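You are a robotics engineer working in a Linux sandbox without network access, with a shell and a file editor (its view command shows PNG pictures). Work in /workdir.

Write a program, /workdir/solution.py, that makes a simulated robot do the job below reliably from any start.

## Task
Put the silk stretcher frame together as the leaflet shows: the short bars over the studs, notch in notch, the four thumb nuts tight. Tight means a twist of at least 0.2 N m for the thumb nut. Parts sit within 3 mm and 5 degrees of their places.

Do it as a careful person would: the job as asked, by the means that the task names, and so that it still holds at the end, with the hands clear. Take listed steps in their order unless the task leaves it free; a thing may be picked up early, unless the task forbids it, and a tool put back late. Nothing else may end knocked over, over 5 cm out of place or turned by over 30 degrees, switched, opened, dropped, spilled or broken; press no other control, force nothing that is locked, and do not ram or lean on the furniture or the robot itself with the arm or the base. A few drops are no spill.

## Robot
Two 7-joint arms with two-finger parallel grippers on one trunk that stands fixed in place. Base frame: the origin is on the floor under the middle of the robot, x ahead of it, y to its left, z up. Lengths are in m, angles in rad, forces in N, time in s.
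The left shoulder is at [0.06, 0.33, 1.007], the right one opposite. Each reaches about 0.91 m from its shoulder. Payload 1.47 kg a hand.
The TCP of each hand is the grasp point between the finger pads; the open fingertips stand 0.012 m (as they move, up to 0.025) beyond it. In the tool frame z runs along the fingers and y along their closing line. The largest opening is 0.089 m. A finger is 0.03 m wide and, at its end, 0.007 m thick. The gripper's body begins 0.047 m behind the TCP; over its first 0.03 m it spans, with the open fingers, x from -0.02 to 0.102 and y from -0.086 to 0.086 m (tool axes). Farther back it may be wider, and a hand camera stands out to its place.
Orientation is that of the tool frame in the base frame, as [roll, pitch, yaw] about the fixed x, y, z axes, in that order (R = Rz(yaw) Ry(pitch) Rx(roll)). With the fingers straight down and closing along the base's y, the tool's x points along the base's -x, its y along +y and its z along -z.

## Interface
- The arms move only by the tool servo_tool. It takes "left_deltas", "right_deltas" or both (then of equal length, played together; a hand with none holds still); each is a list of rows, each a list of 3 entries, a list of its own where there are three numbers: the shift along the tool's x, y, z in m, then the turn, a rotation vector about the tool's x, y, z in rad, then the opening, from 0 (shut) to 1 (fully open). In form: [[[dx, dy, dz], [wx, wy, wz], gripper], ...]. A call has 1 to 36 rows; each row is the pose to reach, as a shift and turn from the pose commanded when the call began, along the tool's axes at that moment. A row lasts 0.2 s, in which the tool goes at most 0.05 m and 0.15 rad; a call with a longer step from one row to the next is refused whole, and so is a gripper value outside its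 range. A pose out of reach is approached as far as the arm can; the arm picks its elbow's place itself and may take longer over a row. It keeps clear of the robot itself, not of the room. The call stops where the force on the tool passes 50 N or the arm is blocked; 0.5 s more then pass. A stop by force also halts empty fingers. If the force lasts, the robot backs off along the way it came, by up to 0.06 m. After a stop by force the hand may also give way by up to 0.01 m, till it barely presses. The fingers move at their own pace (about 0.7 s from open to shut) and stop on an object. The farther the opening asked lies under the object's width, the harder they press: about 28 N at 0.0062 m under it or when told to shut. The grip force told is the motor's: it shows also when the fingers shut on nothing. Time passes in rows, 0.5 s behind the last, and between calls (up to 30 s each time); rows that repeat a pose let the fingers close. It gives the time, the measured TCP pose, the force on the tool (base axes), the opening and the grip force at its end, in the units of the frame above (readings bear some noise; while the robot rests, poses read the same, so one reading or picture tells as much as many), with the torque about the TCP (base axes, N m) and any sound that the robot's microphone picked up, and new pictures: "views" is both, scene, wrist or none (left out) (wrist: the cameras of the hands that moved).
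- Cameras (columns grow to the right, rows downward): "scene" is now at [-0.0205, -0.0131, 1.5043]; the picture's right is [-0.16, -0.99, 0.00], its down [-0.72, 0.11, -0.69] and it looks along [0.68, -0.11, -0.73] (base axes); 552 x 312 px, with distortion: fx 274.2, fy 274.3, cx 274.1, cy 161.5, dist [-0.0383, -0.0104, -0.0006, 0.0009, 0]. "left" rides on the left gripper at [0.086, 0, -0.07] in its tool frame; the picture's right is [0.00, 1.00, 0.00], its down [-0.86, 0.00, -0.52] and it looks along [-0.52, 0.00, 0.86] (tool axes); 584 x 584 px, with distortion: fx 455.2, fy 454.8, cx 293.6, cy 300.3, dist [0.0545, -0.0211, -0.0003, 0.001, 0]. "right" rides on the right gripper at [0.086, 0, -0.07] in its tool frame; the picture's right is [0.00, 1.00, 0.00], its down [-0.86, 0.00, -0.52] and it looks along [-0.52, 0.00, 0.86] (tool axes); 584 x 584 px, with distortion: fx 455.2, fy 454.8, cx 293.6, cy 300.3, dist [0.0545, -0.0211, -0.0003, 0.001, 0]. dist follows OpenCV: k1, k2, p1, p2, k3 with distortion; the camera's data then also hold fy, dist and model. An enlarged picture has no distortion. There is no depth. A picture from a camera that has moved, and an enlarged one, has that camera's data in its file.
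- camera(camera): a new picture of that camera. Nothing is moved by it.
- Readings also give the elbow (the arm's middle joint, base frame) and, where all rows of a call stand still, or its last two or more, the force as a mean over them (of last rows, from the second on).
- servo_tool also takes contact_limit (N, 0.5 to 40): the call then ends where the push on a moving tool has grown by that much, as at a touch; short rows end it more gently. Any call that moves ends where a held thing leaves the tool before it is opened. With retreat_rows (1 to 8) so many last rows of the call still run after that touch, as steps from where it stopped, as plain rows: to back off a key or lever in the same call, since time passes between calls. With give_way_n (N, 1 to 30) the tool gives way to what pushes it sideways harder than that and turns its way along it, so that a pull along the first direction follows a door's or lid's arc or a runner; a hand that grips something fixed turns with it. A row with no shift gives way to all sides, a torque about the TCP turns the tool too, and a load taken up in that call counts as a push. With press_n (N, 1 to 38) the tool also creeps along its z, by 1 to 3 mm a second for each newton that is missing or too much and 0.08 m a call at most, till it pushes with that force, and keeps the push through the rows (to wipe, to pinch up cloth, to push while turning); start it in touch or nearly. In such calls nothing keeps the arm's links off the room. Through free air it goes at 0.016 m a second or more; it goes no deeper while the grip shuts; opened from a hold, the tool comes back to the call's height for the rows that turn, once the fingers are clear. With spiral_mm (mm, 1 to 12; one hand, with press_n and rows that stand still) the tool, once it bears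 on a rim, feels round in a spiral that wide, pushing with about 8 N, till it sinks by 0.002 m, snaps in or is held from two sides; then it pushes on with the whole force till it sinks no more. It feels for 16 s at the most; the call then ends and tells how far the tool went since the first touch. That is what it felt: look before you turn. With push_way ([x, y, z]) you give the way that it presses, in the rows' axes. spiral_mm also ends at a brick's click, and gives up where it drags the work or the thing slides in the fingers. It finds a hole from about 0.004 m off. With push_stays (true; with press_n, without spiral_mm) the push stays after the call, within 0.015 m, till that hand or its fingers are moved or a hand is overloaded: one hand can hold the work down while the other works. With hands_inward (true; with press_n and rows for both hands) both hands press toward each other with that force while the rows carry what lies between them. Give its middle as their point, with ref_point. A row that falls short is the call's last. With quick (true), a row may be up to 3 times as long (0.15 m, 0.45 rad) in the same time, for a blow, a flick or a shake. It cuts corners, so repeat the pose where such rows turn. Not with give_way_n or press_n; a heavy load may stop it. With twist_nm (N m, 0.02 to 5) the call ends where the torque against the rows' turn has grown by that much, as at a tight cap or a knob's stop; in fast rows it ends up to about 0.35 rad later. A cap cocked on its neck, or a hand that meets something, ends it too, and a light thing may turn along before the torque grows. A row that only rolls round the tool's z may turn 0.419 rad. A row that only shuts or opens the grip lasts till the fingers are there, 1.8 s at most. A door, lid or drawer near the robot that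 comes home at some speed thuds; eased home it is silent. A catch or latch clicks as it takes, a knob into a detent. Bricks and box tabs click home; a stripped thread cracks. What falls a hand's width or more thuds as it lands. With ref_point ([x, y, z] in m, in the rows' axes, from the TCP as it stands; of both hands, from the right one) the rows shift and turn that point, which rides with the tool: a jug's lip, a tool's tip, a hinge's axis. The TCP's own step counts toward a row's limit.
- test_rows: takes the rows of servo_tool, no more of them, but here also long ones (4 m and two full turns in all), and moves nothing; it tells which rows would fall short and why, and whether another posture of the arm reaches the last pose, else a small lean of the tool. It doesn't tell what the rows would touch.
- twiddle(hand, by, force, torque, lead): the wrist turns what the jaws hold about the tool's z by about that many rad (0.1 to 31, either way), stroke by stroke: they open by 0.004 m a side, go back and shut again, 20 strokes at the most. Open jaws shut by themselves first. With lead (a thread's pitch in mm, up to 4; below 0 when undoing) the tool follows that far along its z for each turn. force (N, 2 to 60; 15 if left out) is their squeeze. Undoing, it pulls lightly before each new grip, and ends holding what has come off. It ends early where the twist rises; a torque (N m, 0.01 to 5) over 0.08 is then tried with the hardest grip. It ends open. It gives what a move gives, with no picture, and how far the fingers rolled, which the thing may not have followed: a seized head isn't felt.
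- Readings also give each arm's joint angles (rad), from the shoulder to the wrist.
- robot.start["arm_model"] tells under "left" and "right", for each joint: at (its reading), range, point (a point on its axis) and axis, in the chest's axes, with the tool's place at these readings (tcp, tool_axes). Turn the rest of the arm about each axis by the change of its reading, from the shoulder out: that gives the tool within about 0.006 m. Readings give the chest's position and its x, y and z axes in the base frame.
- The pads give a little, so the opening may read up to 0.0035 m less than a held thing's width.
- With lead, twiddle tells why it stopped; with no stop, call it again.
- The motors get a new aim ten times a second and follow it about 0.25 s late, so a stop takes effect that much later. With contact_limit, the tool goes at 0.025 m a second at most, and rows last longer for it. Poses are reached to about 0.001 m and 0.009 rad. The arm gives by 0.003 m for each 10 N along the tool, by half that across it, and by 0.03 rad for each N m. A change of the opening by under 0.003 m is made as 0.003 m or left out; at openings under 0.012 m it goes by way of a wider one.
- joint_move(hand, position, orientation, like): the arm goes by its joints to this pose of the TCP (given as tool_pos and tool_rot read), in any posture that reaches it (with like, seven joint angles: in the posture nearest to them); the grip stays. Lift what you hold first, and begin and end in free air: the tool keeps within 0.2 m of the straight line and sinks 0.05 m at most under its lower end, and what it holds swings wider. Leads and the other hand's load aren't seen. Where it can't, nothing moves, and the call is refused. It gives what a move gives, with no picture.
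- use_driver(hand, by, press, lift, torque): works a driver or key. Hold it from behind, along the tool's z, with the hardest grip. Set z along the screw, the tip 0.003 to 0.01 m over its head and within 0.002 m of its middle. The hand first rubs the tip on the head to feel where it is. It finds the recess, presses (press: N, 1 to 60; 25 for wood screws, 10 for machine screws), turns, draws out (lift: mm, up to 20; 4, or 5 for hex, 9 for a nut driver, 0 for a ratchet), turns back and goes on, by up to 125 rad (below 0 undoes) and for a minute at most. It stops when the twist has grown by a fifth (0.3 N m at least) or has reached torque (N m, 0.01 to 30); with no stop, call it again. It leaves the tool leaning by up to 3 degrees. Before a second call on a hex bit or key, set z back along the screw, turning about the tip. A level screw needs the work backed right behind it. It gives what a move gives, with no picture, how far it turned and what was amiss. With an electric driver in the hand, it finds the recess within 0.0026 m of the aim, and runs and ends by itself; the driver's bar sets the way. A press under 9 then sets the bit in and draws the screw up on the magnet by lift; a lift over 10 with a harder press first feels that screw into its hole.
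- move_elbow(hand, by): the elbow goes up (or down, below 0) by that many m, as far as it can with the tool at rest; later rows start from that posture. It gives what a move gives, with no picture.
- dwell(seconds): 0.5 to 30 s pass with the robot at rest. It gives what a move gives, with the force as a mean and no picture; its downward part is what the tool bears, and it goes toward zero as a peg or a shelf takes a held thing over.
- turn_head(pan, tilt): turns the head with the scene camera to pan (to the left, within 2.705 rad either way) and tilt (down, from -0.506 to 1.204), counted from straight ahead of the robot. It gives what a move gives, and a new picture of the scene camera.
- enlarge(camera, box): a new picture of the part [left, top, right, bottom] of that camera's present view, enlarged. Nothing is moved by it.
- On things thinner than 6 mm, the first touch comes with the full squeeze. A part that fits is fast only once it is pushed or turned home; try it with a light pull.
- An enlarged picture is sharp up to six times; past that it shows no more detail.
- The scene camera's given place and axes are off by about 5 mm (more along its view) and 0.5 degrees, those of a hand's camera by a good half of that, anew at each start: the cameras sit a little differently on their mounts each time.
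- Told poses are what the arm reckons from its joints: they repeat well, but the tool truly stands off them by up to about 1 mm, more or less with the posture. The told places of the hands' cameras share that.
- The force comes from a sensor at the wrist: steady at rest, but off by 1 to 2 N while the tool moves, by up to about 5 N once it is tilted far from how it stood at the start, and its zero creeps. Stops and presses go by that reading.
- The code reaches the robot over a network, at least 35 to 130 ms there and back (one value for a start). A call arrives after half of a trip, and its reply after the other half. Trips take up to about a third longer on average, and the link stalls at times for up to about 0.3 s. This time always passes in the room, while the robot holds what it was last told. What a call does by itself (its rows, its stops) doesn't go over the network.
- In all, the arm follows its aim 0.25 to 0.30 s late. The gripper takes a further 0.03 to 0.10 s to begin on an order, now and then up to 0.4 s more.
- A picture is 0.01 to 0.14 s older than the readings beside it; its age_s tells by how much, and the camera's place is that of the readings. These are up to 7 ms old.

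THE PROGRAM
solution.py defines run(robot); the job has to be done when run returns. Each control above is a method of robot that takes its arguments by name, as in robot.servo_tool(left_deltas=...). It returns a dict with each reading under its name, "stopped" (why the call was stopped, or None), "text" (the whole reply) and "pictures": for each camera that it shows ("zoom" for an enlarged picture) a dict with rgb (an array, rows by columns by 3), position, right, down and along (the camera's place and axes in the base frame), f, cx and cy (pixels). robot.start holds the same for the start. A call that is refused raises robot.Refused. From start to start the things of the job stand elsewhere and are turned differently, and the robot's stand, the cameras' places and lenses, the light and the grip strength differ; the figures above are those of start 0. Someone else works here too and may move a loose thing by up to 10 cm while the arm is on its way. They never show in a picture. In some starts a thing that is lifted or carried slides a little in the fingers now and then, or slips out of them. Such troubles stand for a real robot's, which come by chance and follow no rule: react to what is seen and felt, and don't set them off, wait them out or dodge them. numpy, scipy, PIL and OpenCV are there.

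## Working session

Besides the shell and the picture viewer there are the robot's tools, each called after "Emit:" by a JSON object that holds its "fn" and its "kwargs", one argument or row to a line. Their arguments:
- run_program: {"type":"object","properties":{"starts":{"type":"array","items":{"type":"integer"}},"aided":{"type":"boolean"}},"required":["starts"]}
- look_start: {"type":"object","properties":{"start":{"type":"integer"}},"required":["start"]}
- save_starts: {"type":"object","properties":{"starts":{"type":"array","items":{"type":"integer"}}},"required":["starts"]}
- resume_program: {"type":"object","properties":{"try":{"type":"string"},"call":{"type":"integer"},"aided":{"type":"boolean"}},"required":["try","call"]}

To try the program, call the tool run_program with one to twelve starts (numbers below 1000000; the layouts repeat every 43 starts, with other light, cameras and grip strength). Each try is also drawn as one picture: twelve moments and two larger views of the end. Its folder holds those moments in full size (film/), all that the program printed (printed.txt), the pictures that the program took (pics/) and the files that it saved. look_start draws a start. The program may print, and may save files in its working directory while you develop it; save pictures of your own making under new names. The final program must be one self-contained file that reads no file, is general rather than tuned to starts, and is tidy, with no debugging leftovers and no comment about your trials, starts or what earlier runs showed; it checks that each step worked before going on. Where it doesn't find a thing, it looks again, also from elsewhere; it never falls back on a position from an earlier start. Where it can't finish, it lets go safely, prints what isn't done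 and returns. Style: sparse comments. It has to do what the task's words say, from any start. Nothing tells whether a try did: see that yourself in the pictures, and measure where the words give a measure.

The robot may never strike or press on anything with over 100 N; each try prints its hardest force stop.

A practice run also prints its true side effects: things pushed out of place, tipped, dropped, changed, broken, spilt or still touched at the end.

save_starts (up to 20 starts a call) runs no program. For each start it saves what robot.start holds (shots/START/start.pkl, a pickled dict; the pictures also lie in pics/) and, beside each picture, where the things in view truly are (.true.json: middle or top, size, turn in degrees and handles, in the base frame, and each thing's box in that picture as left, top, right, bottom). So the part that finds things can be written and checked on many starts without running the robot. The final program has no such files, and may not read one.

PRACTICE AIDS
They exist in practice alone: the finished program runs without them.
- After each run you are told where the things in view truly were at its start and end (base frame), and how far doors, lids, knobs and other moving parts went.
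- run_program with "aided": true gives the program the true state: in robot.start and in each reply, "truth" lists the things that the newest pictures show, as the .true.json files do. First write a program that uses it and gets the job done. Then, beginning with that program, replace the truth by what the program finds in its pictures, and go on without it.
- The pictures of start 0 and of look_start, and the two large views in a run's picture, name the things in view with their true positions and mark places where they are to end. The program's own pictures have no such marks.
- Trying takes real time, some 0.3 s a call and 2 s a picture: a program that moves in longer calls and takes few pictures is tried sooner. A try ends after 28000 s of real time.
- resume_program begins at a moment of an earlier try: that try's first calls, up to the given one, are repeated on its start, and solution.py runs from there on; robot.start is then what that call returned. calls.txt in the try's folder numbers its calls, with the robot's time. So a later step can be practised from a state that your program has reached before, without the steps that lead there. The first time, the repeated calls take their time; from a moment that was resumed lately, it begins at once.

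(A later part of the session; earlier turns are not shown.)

```bash
cd /workdir; cat src/a_head.py; cat src/d_plan.py; cat src/z_dev.py
```

```text
"""Assembles the silk stretcher frame: two long bars, two short bars, four thumb nuts."""
import itertools
from collections import namedtuple

import cv2
import numpy as np
from scipy import ndimage
from scipy.optimize import linear_sum_assignment
from scipy.spatial.transform import Rotation

# Parts (m). A part's frame lies under its middle, with x along a bar.
HALF_LENGTH = {"long": 0.15, "short": 0.10, "nut": 0.0135}
HEIGHT = {"long": 0.018, "short": 0.018, "nut": 0.015}
COUNT = {"long": 2, "short": 2, "nut": 4}
NAME = {"long": "long bar", "short": "short bar", "nut": "thumb nut"}
BARS = ("long", "short")
HALF_WIDTH = 0.014
HALF_NOTCH, EDGE_ROUNDING = 0.0145, 0.0002
STUD_AT, STUD_TOP, STUD_RADIUS = 0.115, 0.028, 0.003
HOLE_AT, HOLE_RADIUS = 0.065, 0.0038
JOINT_AT = {"long": STUD_AT, "short": HOLE_AT}
NUT_RADIUS, NUT_BORE = 0.0132, 0.00325
COLLAR_RADIUS, COLLAR_HEIGHT, COLLAR_BORE = 0.008, 0.005, 0.0035
THREAD_START, THREAD_LEAD = 0.0235, 0.001 / (2 * np.pi)
TWIST_NEEDED, TWIST_WANTED = 0.24, 0.3
# The least pull (N) that shows a corner of the frame hanging on the hand.
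FRAME_PULL = 0.8
# Angles (rad) by which the joints give.
NOTCH_PLAY, TIGHTENING_TWIST = 0.008, 0.007

# Heights count from the bench top. Its rough height serves until each arm has measured it.
BENCH_HEIGHT = 0.9
TRAVEL, FINGER_ROOM = 0.078, 0.019
# Where the hands look from, in two rounds: beyond the bench's edge, outward, height, wrist angle.
STATIONS = (((0.07, 0.3, 0.25, -2.6), (0.07, 0.11, 0.25, -2.6)),
            ((0.13, 0.02, 0.2, -2.3), (0.15, 0.22, 0.2, -2.6), (0.12, 0.44, 0.22, 2.6)))
BOARD_COLOUR = np.array([160.0, 125.0, 95.0], np.float32)

# Robot
FULL_OPENING, LOOK_OPENING, STROKE_OPENING = 0.089, 0.055, 0.038
TIP_LENGTH = 0.0253
WRIST_BACK, WRIST_ASIDE, ARM_LENGTH = 0.247, 0.076, 0.649
WRIST_RANGE, GREATEST_LEAN = 2.7, 1.15
CAMERA_AT = np.array([0.0863, 0.0, -0.07])
# Corners of the hand in its own axes, and the ground that the closed fingers need beside a part.
HAND = np.array([(x, way * y, z) for way in (1, -1) for x, y, z in (
    (0.015, 0.03, 0.02), (-0.015, 0.03, 0.02), (0.02, 0.068, -0.04), (-0.02, 0.068, -0.04), (0.035, 0.051, -0.08),
    (-0.035, 0.051, -0.08), (-0.06, 0.025, -0.1), (0.108, 0.022, -0.055), (0.06, 0.022, -0.06), (0.0, 0.05, -0.16))])
FINGERS = np.array(list(itertools.product(np.linspace(-0.015, 0.015, 7), (-0.024, -0.019, -0.014, 0.014, 0.019, 0.024), [0.0])))
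DOWN = np.diag([-1.0, 1.0, -1.0])
UP = np.array([0.0, 0.0, 1.0])


class Setback(Exception):
    """A step did not go as planned; the scene has to be looked at again."""


def turn(vector):
    return Rotation.from_rotvec(vector).as_matrix()


def rot_z(angle):
    return turn([0.0, 0.0, angle])


def wrap(angle, period=2 * np.pi):
    return (angle + period / 2) % period - period / 2


def heading(angle):
    return np.array([np.cos(angle), np.sin(angle), 0.0])


def tool_axes(yaw, lean=0.0):
    """Fingers down; the camera sits opposite `yaw`, and `lean` tips the hand about its closing line."""
    return rot_z(yaw) @ turn([0.0, lean, 0.0]) @ DOWN


def apart(one, other):
    """Distance seen from above."""
    return np.linalg.norm(np.asarray(one)[..., :2] - np.asarray(other)[..., :2], axis=-1)


def nearest(points, point):
    return points[np.argmin(apart(points, point))]


def without(things, *unwanted):
    return [thing for thing in things if all(thing is not other for other in unwanted)]



Stance = namedtuple("Stance", "cost yaw space")
Plan = namedtuple("Plan", "cost part target arm shift lean pick place")
NO_PLAN = Plan(np.inf, *[None] * 7)
NO_GAIN, NO_WAY = 10.0, 50.0
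GRIP_SHIFTS = {"long": (0, 0.02, -0.02, 0.04, -0.04), "short": (0, 0.025, -0.025), "nut": (0, 0.006, -0.006)}


def shortfall(value, wanted):
    return max(0.0, 1.0 - value / wanted) ** 2


def foot_point(part, yaw, shift):
    """The level of the part's foot, so far from its middle toward `yaw`."""
    if part.kind == "nut":
        return np.array([*part.middle[:2], part.heights()[0]]) + shift * heading(yaw)
    return part.point(shift * np.cos(part.yaw - yaw), 0.0, 0.009) - 0.009 * UP


def grip_point(part, yaw, shift=0.0, lean=0.0):
    """Where the TCP is when the fingertips hold the part's sides just above its foot."""
    spare = 0.003 if part.kind != "nut" else 0.005 if part.tilt < 0.2 else 0.0015
    tips = spare + 0.014 * abs(np.sin(lean))
    return foot_point(part, yaw, shift) + 0.009 * UP - tool_axes(yaw, lean)[:, 2] * (TIP_LENGTH - (0.009 - tips) / np.cos(lean))


def clearance(points, parts):
    return min((part.distance(points).min() for part in parts), default=1.0)


def obstacles(part, others, level):
    """Those of the others that rise above the level, with a nut standing in for each stud that is not the part's own."""
    studs = [Part("nut", stud + (STUD_TOP - HEIGHT["nut"]) * UP) for bar in others if bar.kind == "long" for stud in bar.joints()
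             if apart(stud, part.pos) > 0.006]
    return [other for other in others + studs if other.heights()[1] > level + 0.004]


class Site:
    """Where the frame is built, with its long bars across the robot's front."""

    def __init__(self, x, y):
        self.centre = np.array([x, y, 0.0])
        self.lanes = [Part("long", [x + way * HOLE_AT, y, 0.0], np.pi / 2) for way in (1, -1)]
        self.ends = [Part("short", [x, y + way * STUD_AT, 0.0]) for way in (1, -1)]
        self.studs = np.vstack([lane.joints() for lane in self.lanes])
        self.viewpoint = np.array([x - 0.05, y, 0.2]), np.pi, 0.25

    def distance(self, points):
        over = np.abs(np.asarray(points)[..., :2] - self.centre[:2]) - [HALF_LENGTH["short"], HALF_LENGTH["long"]]
        return np.linalg.norm(np.maximum(over, 0), axis=-1)

    def has_in_lane(self, bar):
        return any(lane.distance(bar.joints()).max() < -0.004 and apart(lane.pos, bar.pos) < 0.012 for lane in self.lanes)

    def targets(self, kind):
        return {"long": [lane.pos for lane in self.lanes], "short": [end.pos for end in self.ends], "nut": self.studs}[kind]


class Planner:
    """Chooses where to build, and how to take and put each part."""

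    def __init__(self, arms, board):
        self.arms, self.board = arms, board

    def choose_site(self, parts):
        xs = self.board.front + np.arange(0.11, 0.161, 0.01)
        sites = [Site(x, y) for x in xs for y in np.arange(-0.3, 0.301, 0.01)]
        site = min(sites, key=lambda site: self.site_cost(site, parts))
        if self.site_cost(site, parts) >= NO_WAY:
            raise Setback("there is no place on the bench that both arms reach")
        return site

    def site_cost(self, site, parts):
        reach = min(arm.spare_reach(stud + 0.1 * UP) for arm in self.arms for stud in site.studs
                    if arm.side * (stud[1] - site.centre[1]) > 0)
        if reach < 0.01 or min(arm.spare_reach(*site.viewpoint) for arm in self.arms) < 0.005:
            return NO_WAY
        margin = self.board.margin(np.vstack([bar.rim() for bar in site.lanes + site.ends]))
        swing = self.board.room(np.vstack([stud + ring(0.112, 16) + 0.1 * UP for stud in site.studs]))
        if margin < 0.004 or swing < 0.0:
            return NO_WAY
        cost = 3 * shortfall(reach, 0.05) + 2 * shortfall(margin, 0.03) + 3 * shortfall(swing, 0.02)
        cost += sum(part.kind != "long" and clearance(part.rim(), [site]) < FINGER_ROOM for part in parts)
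        for kind in COUNT:
            relays = np.reshape([not any(arm.reaches(part.pos) and arm.reaches(target) for arm in self.arms)
                                 for part in parts if part.kind == kind for target in site.targets(kind)], (-1, COUNT[kind]))
            cost += (1.0 if kind == "nut" else 3.0) * relays[linear_sum_assignment(relays)].sum()
        return cost + abs(site.centre[1])

    def stance(self, arm, part, shift, lean, others, yaws=None):
        """The best way to have the fingers round a part that lies so."""
        best = Stance(np.inf, 0.0, 0.0)
        in_the_way = obstacles(part, others, min(foot_point(part, part.yaw, way * shift)[2] for way in (1, -1)))
        if yaws is None:
            any_way = part.kind == "nut" and np.sin(part.tilt) < 0.2
            yaws = np.arange(24) * np.pi / 12 if any_way else (part.yaw, part.yaw + np.pi)
        for yaw in yaws:
            pos = grip_point(part, yaw, shift, lean)
            reach = arm.spare_reach(np.array([*pos[:2], max(TRAVEL, pos[2] + 0.045)]), yaw, lean)
            wrist = WRIST_RANGE - abs(arm.wrist_angle(pos, yaw))
            if reach < 0.002 or wrist < 0:
                continue
            room = self.board.room(pos + HAND @ tool_axes(yaw, lean).T)
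            space = clearance(foot_point(part, yaw, shift) + FINGERS @ rot_z(yaw).T, in_the_way)
            cost = (2 * shortfall(reach, 0.04) + shortfall(wrist, 0.9) + 3 * shortfall(room, 0.02) + 4 * shortfall(space, 0.014)
                    + 0.05 * abs(arm.wrist_angle(pos, yaw)) + NO_WAY * (space < 0.001))
            best = min(best, Stance(cost, yaw, space))
        return best

    def picks(self, part, parts, leans=(0.0,), shifts=None, yaws=None):
        """Plans, still without a target, for all ways to take the part; the best first."""
        plans = []
        for arm, shift, lean in itertools.product(self.arms, shifts or GRIP_SHIFTS[part.kind], leans):
            pick = self.stance(arm, part, shift, lean, without(parts, part), yaws)
            cost = pick.cost + (500 if part.kind == "nut" else 25) * abs(shift) + 5 * abs(lean)
            cost += 0.3 * (not arm.reaches(part.pos) or arm.side * part.pos[1] < 0)
            plans.append(Plan(cost, part, None, arm, shift, lean, pick, None))
        return sorted((plan for plan in plans if np.isfinite(plan.cost)), key=lambda plan: plan.cost)

    def ease(self, part, parts):
        return min((plan.cost for plan in self.picks(part, parts)), default=NO_WAY / 2)

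    def complete(self, picks, target, parts):
        """The best of the picks for bringing the part to this target."""
        best = NO_PLAN
        for plan in picks:
            if plan.cost < best.cost:
                place = self.stance(plan.arm, target, plan.shift, plan.lean, without(parts, plan.part))
                if plan.cost + place.cost < best.cost:
                    best = plan._replace(cost=plan.cost + place.cost, target=target, place=place)
        return best

    def delivery(self, movers, targets, parts):
        """The best direct move of one of the movers to one of the targets, if there is a fair one."""
        plans = []
        for part in movers:
            picks = self.picks(part, parts)
            rivals = [other for other in without(parts, part) if other.kind == part.kind]
            plans += [self.complete(picks, target, parts) for target in targets if clearance(target.rim(), rivals) > 0.008]
        return min((plan for plan in plans if plan.cost < 16), key=lambda plan: plan.cost + self.flexibility(plan), default=None)

    def flexibility(self, plan):
        """What both arms reach is left for later."""
        return sum(all(arm.reaches(thing.pos) for arm in self.arms) for thing in (plan.part, plan.target))

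    def spots(self, part, parts, reserved, gap=0.028):
        """Places for the part with this gap to the others and to the reserved ground, the nearest first."""
        others = without(parts, part) + reserved
        xs, ys = self.board.front + np.arange(0.035, 0.25, 0.015), np.arange(-0.54, 0.5, 0.015)
        for x, y in sorted(itertools.product(xs, ys), key=lambda point: apart(point, part.pos)):
            for yaw in (0.0,) if part.kind == "nut" else (np.pi / 2, 0.0):
                spot = Part(part.kind, [x, y, 0.0], yaw)
                rim = spot.rim()
                if clearance(rim, others) > gap and self.board.margin(rim) > gap - 0.008:
                    yield spot

    def spot_cost(self, part, spot):
        return 2 * apart(spot.pos, part.pos) + 3 * shortfall(self.board.margin(spot.rim()), 0.07)

    def detour(self, part, goals, parts, spots):
        """The best move of the part to one of the spots from which some arm can bring it to one of the goals."""
        picks = self.picks(part, parts, (0.0, 0.25, 0.45))
        carriers = [arm for arm in self.arms if any(arm.reaches(goal) for goal in goals)]
        plans, fallback = [], []
        for spot in spots:
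            if not any(plan.arm.reaches(spot.pos) for plan in picks):
                continue
            found = plans if any(arm.reaches(spot.pos) for arm in carriers) and apart(spot.pos, part.pos) > 0.01 else fallback
            if len(found) < 25:
                plan = self.complete(picks, spot, parts)
                onward = 0.5 * (not all(arm.reaches(spot.pos) for arm in carriers)) + NO_GAIN * (found is fallback)
                found.append(plan._replace(cost=plan.cost + onward + self.spot_cost(part, spot)))
            if len(plans) >= 25 and min(plan.cost for plan in plans) < picks[0].cost + 6:
                break
        return min(plans + fallback, key=lambda plan: plan.cost, default=NO_PLAN)

    def tipping(self, nut, parts, spots):
        """The best move that tips a nut toward upright, by a quarter turn at most, and lays it on one of the spots."""
        others = without(parts, nut)
        needed = nut.tilt - (np.pi / 2 if nut.tilt > 1.9 else 0.0)
        start = np.clip(GREATEST_LEAN - needed, -0.2 if nut.tilt > 1.9 else -0.35, 0.0)
        forward = None if np.sin(nut.tilt) < 0.2 else [nut.yaw]
        options = [(plan, min(start + needed, GREATEST_LEAN)) for plan in self.picks(nut, parts, (start,), (-0.004,), forward)]
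        options += [(plan._replace(cost=plan.cost + 30), 0.0) for plan in self.picks(nut, parts)[:2]]
        best = NO_PLAN
        for spot, (plan, lean), yaw in itertools.product(spots, options, (np.pi / 2, -np.pi / 2)):
            cost = plan.cost + self.spot_cost(nut, spot) + 10 * shortfall(self.board.margin(spot.rim()), 0.1)
            hand = Part("short", spot.pos + 0.12 * heading(yaw), yaw)
            if cost < best.cost and (lean < 0.6 or clearance(hand.rim(), others) > 0.055):
                pitch = nut.copy().square_to(plan.pick.yaw).pitch + lean - plan.lean
                target = Part("nut", spot.pos, yaw, pitch).rest_at(spot.pos)
                place = self.stance(plan.arm, target, plan.shift, lean, others, [yaw])
                if cost + place.cost < best.cost:
                    best = plan._replace(cost=cost + place.cost, target=target, place=place)
        return best

    def way_out(self, part, parts):
        """The direction in which a part slides best into the open."""
        others = obstacles(part, without(parts, part), part.heights()[0])

        def gain(way):
            rims = [part.rim() + step * way[:2] for step in (0.005, 0.015, 0.03)]
            return sum(min(clearance(rim, others), self.board.margin(rim)) for rim in rims)

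        return max(ring(1, 24), key=gain)


import pickle, time as _time
np.set_printoptions(precision=2, suppress=True, linewidth=250)
_DEV = {"job": None, "n": 0, "setbacks": 0, "t0": _time.time()}
MAX_SETBACKS = 14
FAULTS = {}
SKIP_TIGHTEN = FORCE_PULL = False
_RESUME, _RESURVEY = None, False


def note(*words):
    job = _DEV["job"]
    t = max(arm.reply["time_s"] for arm in job.arms) if job else 0
    with open("notes.txt", "a") as f:
        print(f"{t:6.1f} c{_DEV.get('calls', 0)}", *words, file=f)


def shares(edges):
    return "/".join("-" if s is None else f"{s:.2f}" for s in map(edges.support, range(2 if edges.part.kind == "nut" else 6)))


def keep(picture, arm):
    _DEV["n"] += 1
    name = f"v{_DEV['n']:03d}"
    job = _DEV["job"]
    cv2.imwrite(name + ".png", np.asarray(picture["rgb"])[..., ::-1])
    pickle.dump(dict({k: v for k, v in picture.items() if k != "rgb"}, mount=arm.mount.copy(), arm=arm.name, pos=arm.pos, yaw=arm.yaw,
                     parts=[(p.kind, p.state.copy()) for p in job.parts]), open(name + ".pkl", "wb"))
    return name


class _Counting:
    def __init__(self, robot):
        self._robot = robot

    def __getattr__(self, name):
        thing = getattr(self._robot, name)
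        if name in ("start", "Refused"):
            return thing

        def call(**kw):
            _DEV["calls"] = _DEV.get("calls", 0) + 1
            reply = thing(**kw)
            truth = reply.get("truth") or ()
            for item in truth.get("things", ()) if isinstance(truth, dict) else truth:
                if "centre" in item:
                    _DEV.setdefault("truth", {})[item["name"][0], tuple(np.round(item["centre"], 3))] = item
            for line in reply.get("text", "").splitlines():
                if "sound" in line or "heard" in line or "thud" in line or "crack" in line:
                    note("SOUND", line)
            if reply.get("stopped") and "by as much as was asked" not in reply["stopped"] and "torque grew" not in reply["stopped"]:
                note("STOPPED", reply["stopped"])
            return reply
        return call


def dev_start(job, robot):
    _DEV["job"] = job
    for arm in job.arms:
        arm.robot = _Counting(robot)
    if _RESUME:
        import base64, zlib
        d = pickle.loads(zlib.decompress(base64.b64decode(_RESUME)))
        _DEV["calls"] = d["calls"]
        _DEV["resumed"] = not _RESURVEY
        for arm, state in zip(job.arms, d["arms"]):
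            arm.__dict__.update(state)
        job.board = Board.__new__(Board)
        job.board.__dict__.update(d["board"])
        job.parts = [Part(k, s[:3], *s[3:]) for k, s in d["parts"]]
        job.tight = [job.parts[i] for i in d["tight"]]
        for arm in job.arms:
            arm.read(robot.start)
        job.site = d["site"] and Site(*d["site"])
        job.planner = Planner(job.arms, job.board) if d["site"] else None


def dev_truth(job):
    truth = _DEV.pop("truth", {})
    if truth:
        note("truth", *[f"{t['name'][0]}{np.round((np.array(t['centre']) - [0, 0, 0.9]) * 1e3).astype(int).tolist()}y{t['yaw']:.0f}t{t['tilt']}"
                        for t in sorted(truth.values(), key=lambda t: t["name"]) if "bar" in t["name"] or "nut" in t["name"]])


_carry = Job.carry


def _faulty_carry(self, arm, target, yaw, aside=0.0):
    """Test only: lets the part fall over another one."""
    rng = _DEV.setdefault("rng", np.random.default_rng(int(abs(arm.pos[0]) * 1e6)))
    kind = arm.load.kind
    if FAULTS.get(kind, 0) > 0 and not is_askew(arm.load) and rng.random() < 0.6:
        others = [p for p in without(self.parts, arm.load) if arm.spare_reach(p.pos + TRAVEL * UP) > 0.04 and (kind != "nut" or p.kind != "nut")]
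        if others:
            FAULTS[kind] -= 1
            other = others[rng.integers(len(others))]
            point = other.point(rng.uniform(-1, 1) * HALF_LENGTH[other.kind] * 0.9, rng.uniform(-0.022, 0.022))
            point[0] = np.clip(point[0], self.board.front + 0.06, self.board.front + 0.2)
            if arm.spare_reach(point + TRAVEL * UP) < 0.01:
                point = other.pos
            if self.board.margin(point[None]) < 0.06:
                FAULTS[kind] += 1
                return _carry(self, arm, target, yaw, aside)
            yaw = arm.yaw_for(point, rng.uniform(-1.6, 1.6))
            if kind != "nut" and other.kind != "nut" and rng.random() < 0.6:
                yaw += wrap(other.yaw + rng.uniform(-0.15, 0.15) - yaw, np.pi)
            self.travel(arm, [*point[:2], TRAVEL], yaw)
            note("FAULT", kind, arm.load.state * 1e3)
            arm.load, arm.opening = None, 0.06
            arm.servo([arm.row()] * 3)
            arm.set_opening(0.0)
            raise Setback(f"injected drop of a {kind} {FAULTS[kind]}")
    return _carry(self, arm, target, yaw, aside)


Job.carry = _faulty_carry


def dev_resumed():
    return _DEV.pop("resumed", False)


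def dev_mark(job):
    _DEV.pop("truth", None)
    d = dict(calls=_DEV.get("calls", 0), board={k: np.float32(v) if np.ndim(v) else v for k, v in job.board.__dict__.items()},
             arms=[{k: v for k, v in arm.__dict__.items() if k not in ("robot", "reply", "load")} for arm in job.arms],
             parts=[(p.kind, p.state.copy()) for p in job.parts], tight=[i for i, p in enumerate(job.parts) if p in job.tight],
             site=job.site and tuple(job.site.centre[:2]))
    pickle.dump(d, open(f"state_{d['calls']}.pkl", "wb"))
    note("mark")


def dev_setback(job, setback):
    note("SETBACK", setback)
    if not isinstance(setback, Setback):
        import traceback
        note("SETBACK trace", traceback.format_exc())
    _DEV["setbacks"] += 1
    if _DEV["setbacks"] > MAX_SETBACKS:
        raise SystemExit("too many setbacks")
```

```bash
cd /workdir; sed -n 1,380p src/e_job.py
```

```text
def rolls(start, end, opening):
    """Rows that set the grip and then roll the hand about its own axis, following the thread."""
    angles = np.linspace(start, end, int(np.ceil(abs(end - start) / 0.4)) + 1)
    return [[[0.0, 0.0, angle * THREAD_LEAD], [0.0, 0.0, angle], opening / FULL_OPENING] for angle in angles.tolist()]


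def is_askew(part):
    """Whether it has to be turned over before it can be used."""
    return part.tilt > 0.1 if part.kind == "nut" else abs(part.roll) > 0.5


def misplacement(bar, target):
    """How far a long bar's studs are from the target's; a shift along the bar counts less."""
    gaps = [(nearest(bar.joints(), stud) - stud) @ target.axes() for stud in target.joints()]
    return np.abs(np.array(gaps) * [0.35, 1.0, 0.0]).max()


class Job:
    def __init__(self, robot):
        self.robot = robot
        self.arms = [Arm(robot, "left"), Arm(robot, "right")]
        self.board = self.planner = self.site = self.handled = None
        self.parts, self.tight, self.sidestep = [], [], np.zeros(3)

    # What is known

    def of(self, kind):
        return [part for part in self.parts if part.kind == kind]

    def studs(self):
        return np.array([stud for bar in self.of("long") for stud in bar.joints()]).reshape(-1, 3)

    def is_mounted(self, part):
        """Whether a short bar or a nut sits on the studs."""
        if part.kind == "nut":
            holes, is_down = [part.pos], part.tilt < 0.1 and part.pos[2] < THREAD_START + 0.003
        else:
            holes, is_down = part.joints(), part.kind == "short" and not part.is_perched()
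        return is_down and all((apart(self.studs(), hole) < 0.005).any() for hole in holes)

    def mounted(self, kind):
        return [part for part in self.of(kind) if self.is_mounted(part)]

    def loose(self, kind):
        return without(self.of(kind), *self.mounted(kind))

    def frame(self):
        return self.of("long") + self.mounted("short") + self.mounted("nut")

    def seat_near(self, point):
        """The place of the short bar at this end of the long bars."""
        one, other = (nearest(bar.joints(), point) for bar in self.of("long"))
        return Part("short", (one + other) / 2, np.arctan2(*(one - other)[1::-1]))

    def partner_of(self, bar):
        """The place of the other long bar."""
        places = np.array([bar.point(0.0, way * 2 * HOLE_AT) for way in (1, -1)])
        return Part("long", nearest(places, self.site.centre), bar.yaw)

    def free_seats(self):
        seats = [self.seat_near(end.pos) for end in self.site.ends]
        return [seat for seat in seats if all(apart(seat.pos, bar.pos) > 0.05 for bar in self.mounted("short"))]

    def reserved(self, part):
        """The ground that the part has to stay off while other bars are still to be laid."""
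        if not self.site or part.kind == "long" or not without(self.loose("short"), part):
            return []
        return self.free_seats() if self.mounted("short") else [self.site]

    def left_to_do(self):
        nuts = self.mounted("nut")
        counts = {"short bars to seat": 2 - len(self.mounted("short")), "thumb nuts to put on": 4 - len(nuts),
                  "thumb nuts to tighten": 4 - sum(nut in self.tight for nut in nuts)}
        return ", ".join(f"{what}: {count}" for what, count in counts.items() if count)

    # Moving about

    def route(self, arm, pos, yaw, lean=0.0):
        """Moves the hand over the parts, drawn back from the leaflet while it turns or goes far."""
        def drawn_back(point):
            return np.minimum(point, [self.board.front + 0.15, np.inf, np.inf])

        pos = np.asarray(pos, float)
        yaw = arm.unwound(pos, yaw)
        step = 0.03 if arm.load else 0.045
        arm.rise_to(TRAVEL)
        for is_retry in (False, True):
            if is_retry or arm.is_twisted():
                note("twisted", arm.name, arm.pos, arm.joints, is_retry, bool(arm.load))  # DEV
                start, end, side = (np.array([self.board.front + 0.04, y, 0.22]) for y in (arm.pos[1], pos[1], arm.side * 0.3))
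                arm.gets_to((drawn_back(arm.pos), arm.yaw, arm.lean), (start, arm.yaw, 0.0), step=step)
                if arm.pos[2] > 0.14 and not arm.untwist(end, yaw):
                    arm.untwist(side, arm.yaw_for(side, 0.0))
            poses = [(pos, yaw, lean)]
            if abs(yaw - arm.yaw) > 0.3 or apart(pos, arm.pos) > 0.06:
                poses = [(drawn_back(arm.pos), arm.yaw, arm.lean), (drawn_back(pos), yaw, lean)] + poses
            if arm.gets_to(*poses, step=step) and (is_retry or not arm.is_twisted()):
                return
        raise Setback(f"the {arm.name} arm does not get to its place")

    def park(self, arm):
        pos = np.array([0.3, arm.side * 0.52, 0.2])
        if apart(arm.pos, pos) > 0.02:
            self.route(arm, pos, arm.yaw_for(pos, np.clip(arm.wrist_angle(arm.pos, arm.yaw), -1.5, 1.5)))

    def travel(self, arm, pos, yaw, lean=0.0):
        """Like route, with the other hand out of the way unless it holds the frame."""
        for other in without(self.arms, arm):
            if other.opening:
                self.park(other)
        self.route(arm, pos + self.sidestep, yaw, lean)

    # Looking

    def find_bench(self):
        """Maps the bench roughly from the first pictures, or else from a new one."""
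        def mapped(reply):
            return Board([View(picture, self.arms[0].mount) for picture in reply["pictures"].values()])

        try:
            self.board = mapped(self.robot.start)
        except Setback:
            self.board = mapped(self.robot.turn_head(pan=0.0, tilt=0.9))

    def tour(self, stations):
        views = []
        for arm in sorted(self.arms, key=lambda arm: arm.side * arm.pos[1]):
            arm.opening = FULL_OPENING
            for ahead, outward, height, wrist in stations:
                pos = np.array([self.board.front + ahead, arm.side * outward, height])
                if arm.spare_reach(pos) > 0.005:
                    self.travel(arm, pos, arm.yaw_for(pos, arm.side * wrist))
                    views.append(arm.look())
        return views

    def survey(self):
        """Looks for all parts, from more places if need be, and gives whether it saw them. Known ones keep their identity."""
        views, found = [], []
        for stations in STATIONS:
            views += self.tour(stations)
            if not self.planner:
                self.get_bearings(views)
            self.confirm(found, views)
            for find_hints in (bar_hints, nut_hints):
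                for hint in find_hints(views, self.board, found)[:5] if lacks(found, *COUNT) else ():
                    part = lacks(found, *(BARS if hint.kind in BARS else [hint.kind])) and self.examine(hint, found)
                    if part:
                        admit(found, part)
                        self.confirm(found, views)
            # What is missing may lie under a bar that has fallen across it.
            is_complete, has_heap = not lacks(found, *COUNT), any(part.kind in BARS and part.is_perched() for part in found)
            note("survey", len(views), len(found), *[f"{part.kind[0]}{np.round(part.state * 1e3).astype(int).tolist()}" for part in found])  # DEV
            dev_truth(self)  # DEV
            if is_complete or has_heap:
                break
        has_bars = has_heap or not lacks(found, *BARS)
        for part in self.parts:
            admit(found, part)
        self.parts = found
        if not has_bars:
            raise Setback("a bar is not to be seen")
        return is_complete

    def confirm(self, found, views):
        """Adds those of the known parts that the views show in their places."""
        for part in without(self.parts, *found):
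            if still_there(part, views, without(self.parts + found, part)):
                admit(found, part)

    def examine(self, hint, others):
        """Looks closely, from two sides, at a place where a part may lie."""
        arm = max(self.arms, key=lambda arm: arm.spare_reach(hint.pos))
        arm.opening = FULL_OPENING
        yaw = arm.yaw_for(hint.pos, np.copysign(2.4, arm.wrist_angle(arm.pos, arm.yaw)))
        back, aside, height = (0.02, 0.035, 0.11) if hint.kind == "nut" else (0.065, 0.06, 0.2)
        views = []
        for way in (1, -1):
            pos = hint.pos - back * heading(yaw) + way * aside * heading(hint.yaw + np.pi / 2) + height * UP
            pos[0] = min(pos[0], self.board.front + 0.24)
            pos -= 1.5 * max(0.0, 0.015 - arm.spare_reach(pos)) * heading(arm.bearing(pos))
            self.travel(arm, pos, yaw)
            views.append(arm.look())
        return make_out(hint, views, others)

    def get_bearings(self, views):
        """Maps the bench, and calibrates the cameras on the parts."""
        self.board = Board(views)
        self.parts = flat_parts(views, self.board)
        if not self.parts:
            raise Setback("no part is to be seen")
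        for arm in sorted(self.arms, key=lambda arm: arm.side * arm.pos[1]):
            self.calibrate(arm)
        self.board = Board(views)
        self.planner = Planner(self.arms, self.board)

    def calibrate(self, arm):
        """Finds how the camera sits on the hand by turning it over the parts."""
        marks = np.vstack([part.pos if part.kind == "nut" else part.joints() for part in self.parts])
        spots = [np.array([self.board.front + 0.13, y, 0.12]) for y in np.arange(-0.4, 0.41, 0.02)]
        spot = max((spot for spot in spots if arm.spare_reach(spot) > 0.03 and arm.side * spot[1] > -0.15),
                   key=lambda spot: np.exp(-(apart(marks, spot) / 0.14) ** 2).sum())
        way = np.copysign(1.0, arm.wrist_angle(arm.pos, arm.yaw))
        views = []
        for wrist, lean in ((2.2, 0.0), (0.8, 0.0), (0.0, 0.5), (-0.8, 0.0), (-2.2, 0.0)):
            self.travel(arm, spot, arm.yaw_for(spot, way * wrist), lean)
            views.append(arm.look())
        before = arm.mount.copy()
        matches = [edges for edges in calibrate(self.parts, views) if (edges.support() or 0) > 0.75]
        note("calibrated", arm.name, arm.mount * 1e3, len(matches))  # DEV
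        if sum(any(edges.view is view for edges in matches) for view in views) < 4:
            arm.mount[:] = before
            raise Setback(f"the {arm.name} camera could not be calibrated")

    def expect(self, part, view, reach=0.007, free=()):
        """The part as the view shows it, where it should be."""
        edges = locate(part, view, reach, without(self.parts, part), free)
        note("expect", part.kind, (edges.part.state - part.state) * 1e3, shares(edges))  # DEV
        if not borne_out(edges):
            raise Setback(f"a {NAME[part.kind]} is not where it should be")
        return edges.part

    def measure_joint(self, bar, point, view):
        """Measures a bar of the frame at its joint near `point`, and takes the rest of the frame along."""
        joint = nearest(self.expect(bar, view).joints(), point)
        shift = joint - nearest(bar.joints(), point)
        for part in self.frame():
            part.state[:3] += shift
        return joint

    def measure_load(self, arm, view):
        """Follows any slide of the held part since it was taken."""
        part = arm.load
        seen = self.expect(part, view, 0.006, (Z, PITCH))
        seen.state[:3] -= arm.axes @ arm.fit_error[:3]
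        seen.state[PITCH] -= arm.fit_error[3]
        shift, swing = seen.middle - part.middle, abs(seen.pitch - part.pitch)
        if part.kind == "nut":
            # A nut is too small to tell its distance, so its slide is taken to go straight down.
            ray, ahead = seen.middle - view.camera()[0], heading(arm.yaw)
            seen.put(seen.middle - ray * (shift @ ahead) / (ray @ ahead), part.yaw, seen.pitch if swing > 0.06 else part.pitch)
        elif abs(shift[2]) < 0.001 and swing < 0.012:
            seen = self.expect(part, view, 0.005)
        if abs(seen.pos[2] - part.pos[2]) > 0.001 or abs(seen.pitch - part.pitch) > 0.01:  # DEV
            note("SLID", (seen.state - part.state) * 1e3)  # DEV
        part.state[:] = seen.state
        arm.hold(part)

    def inspect(self, arm, bars):
        """Measures these bars from above the site."""
        arm.opening = FULL_OPENING
        self.travel(arm, *self.site.viewpoint)
        view = arm.look()
        for bar in bars:
            bar.state[:] = self.expect(bar, view).state
        return view

    # Taking and putting

    def close_on(self, arm, part, stance, shift=0.0, lean=0.0):
        yaw = stance.yaw
        arm.opening = LOOK_OPENING
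        self.travel(arm, [*grip_point(part, yaw, shift, lean)[:2], max(TRAVEL, part.heights()[1] + 0.045)], yaw, lean)
        part.state[:] = self.expect(part, arm.look()).state
        if part.kind != "nut":
            yaw += wrap(part.yaw - yaw, np.pi)
        pos = grip_point(part, yaw, shift, lean)
        yaw = arm.unwound(pos, yaw)
        arm.opening = 2 * (HALF_WIDTH + np.clip(stance.space - 0.003, 0.0025, 0.007))
        arm.go((pos + 0.03 * UP, yaw, lean), step=0.012)
        if arm.lower((pos, yaw, lean), step=0.004) > 0.003:
            raise Setback(f"the fingers met something beside a {NAME[part.kind]}")
        arm.set_opening(0.0)
        note("closed", arm.name, part.kind, f"w {arm.width * 1e3:.1f}", arm.reply[arm.name + "_grip_force"], (arm.pos - pos) * 1e3, arm.joints)  # DEV
        if part.kind in BARS and is_askew(part):
            part.put(part.middle, part.yaw, part.pitch, np.copysign(np.pi / 2, part.roll) * (arm.width < 0.022))
        if not (0.016 if part.roll else 0.022) < arm.width < 0.031:
            raise Setback(f"the fingers did not close on the {NAME[part.kind]}")

    def take(self, plan):
        note("take", plan.arm.name, plan.part.kind, plan.part.pos * 1e3, "->", plan.target.pos * 1e3, f"cost {plan.cost:.1f} shift {plan.shift} lean {plan.lean} space {plan.pick.space:.3f}")  # DEV
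        arm, part = plan.arm, plan.part
        self.handled = part
        self.close_on(arm, part, plan.pick, plan.shift, plan.lean)
        arm.hold(part)
        if not is_askew(part):
            view = arm.look()
            part.state[:] = self.expect(part, view, 0.004, (Z, PITCH) if part.kind in BARS and part.is_perched() else ()).state
            arm.hold(part)
            # The part is not lifted yet, so any further height or tilt that a free fit finds is the fit's own error.
            error = locate(part, view, 0.0, (), (Z, PITCH)).part.state - part.state
            arm.fit_error = np.r_[error[:3] @ arm.axes, error[PITCH]]

    def carry(self, arm, target, yaw, aside=0.0):
        """Brings the held part over the target, or so far aside, and gives the picture from there."""
        pos, yaw, lean = arm.pose_for(target, yaw)
        arm.rise_to(max(TRAVEL, arm.pos[2] + 0.047))
        if is_askew(arm.load):
            return self.travel(arm, [*pos[:2], TRAVEL], yaw)
        self.travel(arm, [*(pos + aside * heading(yaw))[:2], max(TRAVEL, arm.pos[2] - 0.002)], yaw, lean)
        view = arm.look()
        self.measure_load(arm, view)
        return view

    def put_down(self, arm, target):
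        arm.go(arm.pose_for(target, arm.yaw, 0.032), step=0.012)
        gap = arm.lower(arm.pose_for(target, arm.yaw), 0.002, step=0.003)
        note("put", f"{gap * 1e3:.1f}")  # DEV
        if gap > 0.005 + 0.005 * abs(np.sin(arm.lean)):
            raise Setback(f"something is in the way of the {NAME[target.kind]}")

    def let_go(self, arm, gap=0.005):
        part = arm.load
        arm.release(gap)
        if part:
            part.put(part.middle, part.yaw, 0.0, part.roll).rest_at(part.middle)
        arm.rise_to(TRAVEL)

    def plan_aside(self, part, goals):
        """The best move to a free spot; narrow spots, and at last the reserved ground, serve if nothing else does."""
        plans = []
        for reserved, gap, penalty in ((self.reserved(part), 0.028, 0), (self.reserved(part), 0.022, 1), ([], 0.022, 20)):
            spots = self.planner.spots(part, self.parts, reserved, gap)
            if part.kind == "nut" and is_askew(part):
                plan = self.planner.tipping(part, self.parts, spots)
            else:
                plan = self.planner.detour(part, goals, self.parts, spots)
            plans.append(plan._replace(cost=plan.cost + penalty))
            if plan.cost < NO_GAIN:
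                break
        return min(plans, key=lambda plan: plan.cost)

    def set_aside(self, part, goals=None, depth=0):
        """Moves a part to a free spot, from where it can reach the goals; one that is not upright is tipped there."""
        plan = self.plan_aside(part, goals or self.site.targets(part.kind))
        if plan.cost >= NO_WAY:
            return self.make_room(part, depth)
        arm, spot = plan.arm, plan.target
        self.take(plan)
        was_askew = is_askew(part)
        spot.put(spot.middle, spot.yaw, spot.pitch, part.roll).rest_at(spot.middle)
        self.carry(arm, spot, plan.place.yaw)
        self.put_down(arm, spot)
        self.let_go(arm)
        if was_askew and part.kind in BARS:
            self.topple(part)
        elif was_askew:
            seen = self.examine(Part("nut", spot.middle * [1, 1, 0]), without(self.parts, part))
            if not seen:
                raise Setback("a thumb nut has rolled away")
            part.state[:] = seen.state

    def make_room(self, part, depth):
        """Moves the neighbour that keeps the fingers from a part, or else drags the part itself."""
        neighbour = min(without(self.parts, part), key=lambda other: other.distance(part.rim()).min())
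        is_fixed = self.mounted("short") and neighbour in self.frame()
        if depth > 1 or is_fixed or part.is_perched() or neighbour.distance(part.rim()).min() > 0.02:
            self.drag(part)
        else:
            self.set_aside(neighbour, depth=depth + 1)

    def point_at(self, part, yaw):
        """Brings a hand over the part, measures the part and shuts the fingers. Gives the arm."""
        options = [(self.planner.stance(arm, part, 0.0, 0.0, [], (yaw, yaw + np.pi)), arm) for arm in self.arms]
        stance, arm = min(options, key=lambda option: option[0])
        if stance.cost >= NO_WAY:
            raise Setback(f"a {NAME[part.kind]} is out of reach")
        self.handled = part
        arm.opening = LOOK_OPENING
        self.travel(arm, [*part.middle[:2], TRAVEL + 0.01], stance.yaw)
        part.state[:] = self.expect(part, arm.look()).state
        arm.set_opening(0.0)
        return arm

    def drag(self, part):
        """Slides a part into the open under the fingertips."""
        way = self.planner.way_out(part, self.parts)
        arm = self.point_at(part, np.arctan2(way[1], way[0]))
        note("drag", arm.name, part.kind, part.pos * 1e3, way)  # DEV
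```

```bash
cd /workdir; sed -n 380,720p src/e_job.py
```

```text
        note("drag", arm.name, part.kind, part.pos * 1e3, way)  # DEV
        pos = np.array([*(part.middle + 0.003 * way)[:2], part.heights()[1] + TIP_LENGTH])
        arm.go((pos + 0.012 * UP, arm.yaw, 0.0), step=0.012)
        arm.lower((pos, arm.yaw, 0.0), 0.004, 3.0)
        arm.follow([(arm.pos + 0.035 * way, arm.yaw, 0.0)], 0.004, press_n=5.0)
        note("dragged", (arm.pos - pos) * 1e3)  # DEV
        part.state[[X, Y]] += (arm.pos - pos)[:2]
        arm.rise_to(TRAVEL)
        arm.set_opening(LOOK_OPENING)

    def topple(self, bar):
        """Pushes a bar that lies on its side over onto its foot."""
        arm = self.point_at(bar, bar.yaw)
        way = np.sign(bar.roll) * heading(bar.yaw + np.pi / 2)
        pos = bar.middle - 0.024 * way + (0.01 + TIP_LENGTH) * UP
        arm.go((pos + 0.02 * UP, arm.yaw, 0.0), step=0.012)
        arm.lower((pos, arm.yaw, 0.0))
        arm.follow([(arm.pos + 0.036 * way, arm.yaw, 0.0)], 0.004, contact_limit=8.0)
        note("toppled", arm.name, bar.state * 1e3, (arm.pos - pos) * 1e3)  # DEV
        arm.rise_to(TRAVEL)
        arm.set_opening(LOOK_OPENING)

    def plan_delivery(self, movers, targets):
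        """A direct move of one of the parts to one of the targets, after detours if there is none."""
        for _ in range(4):
            plan = self.planner.delivery(movers, targets, self.parts)
            if plan:
                return plan
            self.set_aside(min(movers, key=lambda part: self.planner.ease(part, self.parts)), [target.pos for target in targets])
        raise Setback(f"a {NAME[movers[0].kind]} cannot be brought to its place")

    def feel_onto_studs(self, arm, target, above, force):
        """Lowers the held part, trying places round the aim till it sinks over the studs."""
        arm.go(arm.pose_for(target, arm.yaw, above), step=0.01)
        weight = arm.weigh()
        for offset in (np.zeros(3), *ring(0.0013, 6), *(ring(0.0026, 7) if target.kind == "nut" else ())):
            pos, yaw, lean = arm.pose_for(target, arm.yaw)
            if offset.any():
                arm.go((pos + offset + above * UP, yaw, lean), step=0.01)
            gap = arm.press((pos + offset, yaw, lean), force)
            note("feel", target.kind, offset[:2] * 1e3, (arm.load.pos - target.pos) * 1e3, arm.reply[arm.name + "_force"])  # DEV
            gap = 0.003 if FORCE_PULL and not offset.any() else gap  # DEV
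            if -0.003 < gap < 0.002:
                return
            arm.rise_to(pos[2] + above)
            note("pull", target.kind, f"{weight:.2f} {arm.weigh() - weight:.2f}")  # DEV
            if arm.weigh() > weight + FRAME_PULL:
                # The frame comes up with the part, so that has caught after all.
                arm.press((pos + offset, yaw, lean), force)
                note("back", (arm.load.pos - target.pos) * 1e3, arm.reply[arm.name + "_force"])  # DEV
                return
            if gap < 0:
                break
            self.measure_load(arm, arm.look())
        raise Setback(f"the {NAME[target.kind]} does not go over its stud")

    # The leaflet's steps

    def unstack(self):
        """Lays parts that have fallen onto others back on the bench, the topmost first."""
        for _ in range(8):
            perched = [part for part in without(self.parts, *self.mounted("nut")) if part.is_perched()]
            if not perched:
                return
            part = max(perched, key=lambda part: part.middle[2])
            self.set_aside(part)
            if part.kind in BARS:
                self.survey()
        raise Setback("parts are left lying on each other")

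    def clear_site(self):
        for _ in range(10):
            blockers = [part for part in self.loose("short") + self.loose("nut") if clearance(part.rim(), self.reserved(part)) < FINGER_ROOM]
            if not blockers:
                return
            self.set_aside(min(blockers, key=lambda part: self.planner.ease(part, self.parts)))
        raise Setback("the place for the frame does not get clear")

    def lay_long_bars(self):
        """Lays the long bars side by side, as far apart as the holes of the short bars."""
        for attempt in range(9):
            bars = self.of("long")
            laid = [bar for bar in bars if self.mounted("short") or self.site.has_in_lane(bar)]
            if laid:
                options = [self.planner.delivery(without(bars, bar), [self.partner_of(bar)], self.parts) for bar in laid]
                plan = min(filter(None, options), key=lambda plan: plan.cost, default=None)
                plan = plan or self.plan_delivery(without(bars, laid[0]), [self.partner_of(laid[0])])
                self.inspect(plan.arm, laid)
                plan = plan._replace(target=self.partner_of(without(bars, plan.part)[0]))
                note("pair", f"{misplacement(plan.part, plan.target) * 1e3:.2f}")  # DEV
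                if len(laid) == 2 and misplacement(plan.part, plan.target) < 0.0009 + 0.0001 * attempt:
                    return
            else:
                plan = self.plan_delivery(bars, self.site.lanes)
            arm = plan.arm
            self.take(plan)
            if plan.part not in laid:
                self.carry(arm, plan.target, plan.place.yaw)
                self.put_down(arm, plan.target)
            if laid:
                self.slide_to(arm, plan.target)
            self.let_go(arm)
        raise Setback("the long bars do not come to lie parallel")

    def slide_to(self, arm, target):
        """Slides the held bar on the bench till the arm's readings put its studs at the target's."""
        for _ in range(3):
            pos, yaw, _ = arm.pose_for(target, arm.yaw)
            arm.go((np.array([*pos[:2], arm.pos[2]]), yaw, arm.lean), step=0.004)
            note("slide", f"{misplacement(arm.load, target) * 1e3:.2f}")  # DEV
            if misplacement(arm.load, target) < 0.0006:
                return

    def seat_short_bar(self):
        plan = self.plan_delivery(self.loose("short"), self.free_seats())
        arm, bar = plan.arm, plan.part
        self.take(plan)
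        view = self.carry(arm, plan.target, plan.place.yaw)
        self.measure_joint(min(self.of("long"), key=lambda long: long.distance(view.camera()[0])), plan.target.pos, view)
        self.feel_onto_studs(arm, self.seat_near(plan.target.pos), 0.024, 8.0)
        self.let_go(arm)
        seen = self.expect(bar, arm.look(), 0.003, (Z, PITCH))
        if seen.joints()[:, 2].max() > 0.005 or not self.is_mounted(seen):
            raise Setback("a short bar does not sit in its notches")

    def upright_nuts(self):
        """The loose nuts that lie collar down; one is turned over if there is none."""
        for _ in range(6):
            nuts = [nut for nut in self.loose("nut") if not is_askew(nut)]
            if nuts:
                return nuts
            self.set_aside(min(self.loose("nut"), key=lambda nut: nut.tilt))
        raise Setback("a thumb nut does not come to lie collar down")

    def start_nut(self):
        free = [stud for stud in self.studs() if all(apart(stud, nut.pos) > 0.01 for nut in self.mounted("nut"))]
        plan = self.plan_delivery(self.upright_nuts(), [Part("nut", stud + THREAD_START * UP) for stud in free])
        arm, nut, stud = plan.arm, plan.part, plan.target.pos
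        self.take(plan)
        view = self.carry(arm, plan.target, arm.yaw_for(stud, 1.5), 0.04)
        stud = self.measure_joint(min(self.of("long"), key=lambda bar: bar.distance(stud)), stud, view)
        target = Part("nut", stud + THREAD_START * UP)
        arm.go(arm.pose_for(target, arm.yaw, 0.02), step=0.02)
        self.feel_onto_studs(arm, target, 0.009, 3.0)
        arm.load = None
        arm.servo(rolls(0.0, 3.0, 0.0))
        arm.release()
        arm.rise_to(TRAVEL + 0.01)
        nut.state[:] = self.expect(nut, arm.look(), 0.004).state
        nut.state[PITCH] = 0.0

    def hold_frame(self, arm):
        bar = max(self.mounted("short"), key=lambda bar: arm.side * bar.pos[1])
        self.close_on(arm, bar, self.planner.stance(arm, bar, 0.0, 0.0, without(self.parts, bar)))

    def measure_racking(self, arm):
        """The angle by which the long bars fail to lie abreast, and the yaw that the short bars have when they do."""
        nuts = self.mounted("nut")
        self.inspect(arm, self.of("long") + self.mounted("short"))
        for nut in nuts:
            nut.state[[X, Y]] = nearest(self.studs(), nut.pos)[:2]
        one, other = self.of("long")
        square = one.yaw + wrap(other.yaw - one.yaw, np.pi) / 2 + np.pi / 2
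        note("racking", f"{wrap(np.arctan2(*(one.pos - other.pos)[1::-1]) - square, np.pi) * 1e3:.1f}", arm.name)  # DEV
        return wrap(np.arctan2(*(one.pos - other.pos)[1::-1]) - square, np.pi), square

    def square_frame(self, arm):
        """The notches have play, so a short bar is turned till the frame is square; tightening will add its twist."""
        for _ in range(4):
            angle, square = self.measure_racking(arm)
            if abs(angle + TIGHTENING_TWIST) < 0.006:
                return
            self.hold_frame(arm)
            yaw = arm.yaw + wrap(square - TIGHTENING_TWIST - arm.yaw, np.pi)
            arm.go((arm.pos, yaw - np.copysign(NOTCH_PLAY, angle + TIGHTENING_TWIST), 0.0))
            arm.go((arm.pos, yaw, 0.0))
            self.let_go(arm)

    def tighten(self, arm, nut):
        """Screws a nut down stroke by stroke, and pulls it tight."""
        self.handled = nut
        arm.opening = LOOK_OPENING
        above = np.array([*nut.pos[:2], TRAVEL + 0.01])
        self.travel(arm, above, arm.yaw_for(above, -1.5))
        views = [arm.look()]
        arm.go((above, arm.yaw_for(above, 1.5), 0.0))
        views.append(arm.look())
        fits = [locate(nut, view, 0.007) for view in views]
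        if not all(map(borne_out, fits)):
            raise Setback("a thumb nut is not on its stud")
        for edges in fits:
            edges.part = nut
        adjust(fits, [([(nut.state, index)], 0.01) for index in (X, Y, Z)], 8)
        note("nut at", nut.pos * 1e3, [shares(edges) for edges in fits])  # DEV
        pos = np.array([*nut.pos[:2], HEIGHT["short"] + 0.005 + TIP_LENGTH])
        start = pos, arm.yaw_for(pos, 1.5), 0.0
        arm.opening = STROKE_OPENING
        if arm.lower(start, step=0.004) > 0.003:
            raise Setback("the fingers met something beside a thumb nut")
        for _ in range(12):
            resisted = arm.servo(2 * (rolls(0.0, 3.0, 0.0) + rolls(3.0, 0.0, STROKE_OPENING)), twist_nm=0.1)
            note("strokes", (arm.pos - pos) * 1e3, f"wrist {arm.wrist_angle(arm.pos, arm.yaw):.2f}", arm.torque, arm.reply[arm.name + "_force"], arm.reply["stopped"])  # DEV
            if resisted and self.pull_tight(arm, start):
                break
        else:
            raise Setback("a thumb nut does not get tight")
        arm.rise_to(TRAVEL + 0.01)
        nut.state[Z] = HEIGHT["short"]
        seen = self.expect(nut, arm.look(), 0.005)
        if apart(seen.pos, nut.pos) > 0.0018:
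            raise Setback("a thumb nut has stuck above the bar")
        self.tight.append(nut)

    def pull_tight(self, arm, start):
        """Turns on in small steps, reading the twist at rest; ends open at `start`. Gives whether it is tight."""
        arm.set_opening(STROKE_OPENING)
        arm.go(start)
        slack = arm.torque[2]
        arm.set_opening(0.0)
        twists = []
        while len(twists) < 36 and not (twists and max(twists) > TWIST_WANTED):
            arm.servo([arm.row(spin=[0.0, 0.0, 0.03])])
            twists.append(arm.torque[2] - slack)
        note("twists", np.array(twists), f"w {arm.width * 1e3:.1f}")  # DEV
        arm.set_opening(STROKE_OPENING)
        arm.go(start)
        return max(twists) > TWIST_NEEDED

    def tighten_nuts(self):
        """Each hand tightens the nuts on its side while the other keeps the frame from turning."""
        for arm, helper in itertools.permutations(self.arms):
            nuts = [nut for nut in without(self.mounted("nut"), *self.tight) if arm.side * (nut.pos[1] - self.site.centre[1]) > 0]
            if nuts:
                if not self.tight:
                    self.square_frame(helper)
                self.hold_frame(helper)
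                for nut in nuts:
                    self.tighten(arm, nut)
                self.let_go(helper)

    def assemble(self):
        if not self.board:
            self.find_bench()
        if not dev_resumed():  # DEV
            self.survey()  # DEV
        self.survey()  # FINAL
        if self.mounted("short"):
            self.site = Site(*np.mean([bar.pos[:2] for bar in self.of("long")], axis=0))
        elif not self.site:
            self.site = self.planner.choose_site(self.parts)
            note("site", self.site.centre * 1e3, f"front {self.board.front:.3f} cost {self.planner.site_cost(self.site, self.parts):.1f}")  # DEV
        dev_mark(self)  # DEV
        self.unstack()
        while self.loose("short"):
            dev_mark(self)  # DEV
            self.clear_site()
            self.lay_long_bars()
            self.seat_short_bar()
        while self.loose("nut"):
            dev_mark(self)  # DEV
            self.start_nut()
        dev_mark(self)  # DEV
        if SKIP_TIGHTEN: return  # DEV
        self.tighten_nuts()
        self.measure_racking(self.arms[1])  # DEV
        if not self.survey():
            raise Setback("not all parts are to be seen")
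        if self.left_to_do():
            raise Setback("the last look shows that something is left to do")

    def lay_down_load(self, arm):
        """Puts the held part on the nearest free spot that the arm gets to."""
        part = arm.load
        pitch = arm.load_pitch if part.kind == "nut" and abs(arm.load_pitch) > 0.6 else 0.0
        for spot in itertools.islice(self.planner.spots(part, self.parts, self.reserved(part)), 0, 600, 12):
            spot = Part(part.kind, spot.pos, spot.yaw, pitch, part.roll).rest_at(spot.pos)
            stance = self.planner.stance(arm, spot, 0.0, 0.0, without(self.parts, part))
            if stance.cost + self.planner.spot_cost(part, spot) < 4:
                try:
                    self.travel(arm, *arm.pose_for(spot, stance.yaw, 0.05))
                    return self.put_down(arm, spot)
                except Setback as setback:
                    print(f"Setback: {setback}.")
                    if not arm.load:
                        return

    def free_hands(self):
        """Sets down whatever is held and lifts the hands well clear. The part last handled has to be found anew."""
        for arm in self.arms:
            if arm.load and arm.load.heights()[0] > 0.005:
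                self.lay_down_load(arm)
            if arm.pos[2] < 0.12:
                arm.release()
                arm.follow([(np.array([*arm.pos[:2], 0.125]), arm.yaw, arm.lean)], 0.015)
        self.parts, self.handled = without(self.parts, self.handled), None

    def start_over(self, attempt):
        """Prepares a new attempt, which looks from slightly other places than the last."""
        self.free_hands()
        self.sidestep = -0.01 * heading(0.75 * (2 * attempt % 5 - 2))

    def withdraw(self):
        self.free_hands()
        for arm in sorted(self.arms, key=lambda arm: -arm.side * arm.pos[1]) if self.board else ():
            self.park(arm)


def run(robot):
    job = Job(robot)
    dev_start(job, robot)  # DEV
    troubles, setbacks = (Setback, robot.Refused, ValueError, IndexError), []
    while len(setbacks) < 30 and not (setbacks and setbacks.count(setbacks[-1]) > 5):
        try:
            if setbacks:
                job.start_over(len(setbacks))
                dev_mark(job)  # DEV
            job.assemble()
            print("The frame is together and its four thumb nuts are tight.")
            break
        except troubles as setback:
            print(f"Setback: {setback}.")
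            dev_setback(job, setback)  # DEV
            setbacks.append((str(setback), job.left_to_do()))
    else:
        print(f"Not done. Left are {job.left_to_do() or 'the last checks'}.")
    for _ in range(3):
        try:
            return job.withdraw()
        except troubles as setback:
            print(f"Setback: {setback}.")
```

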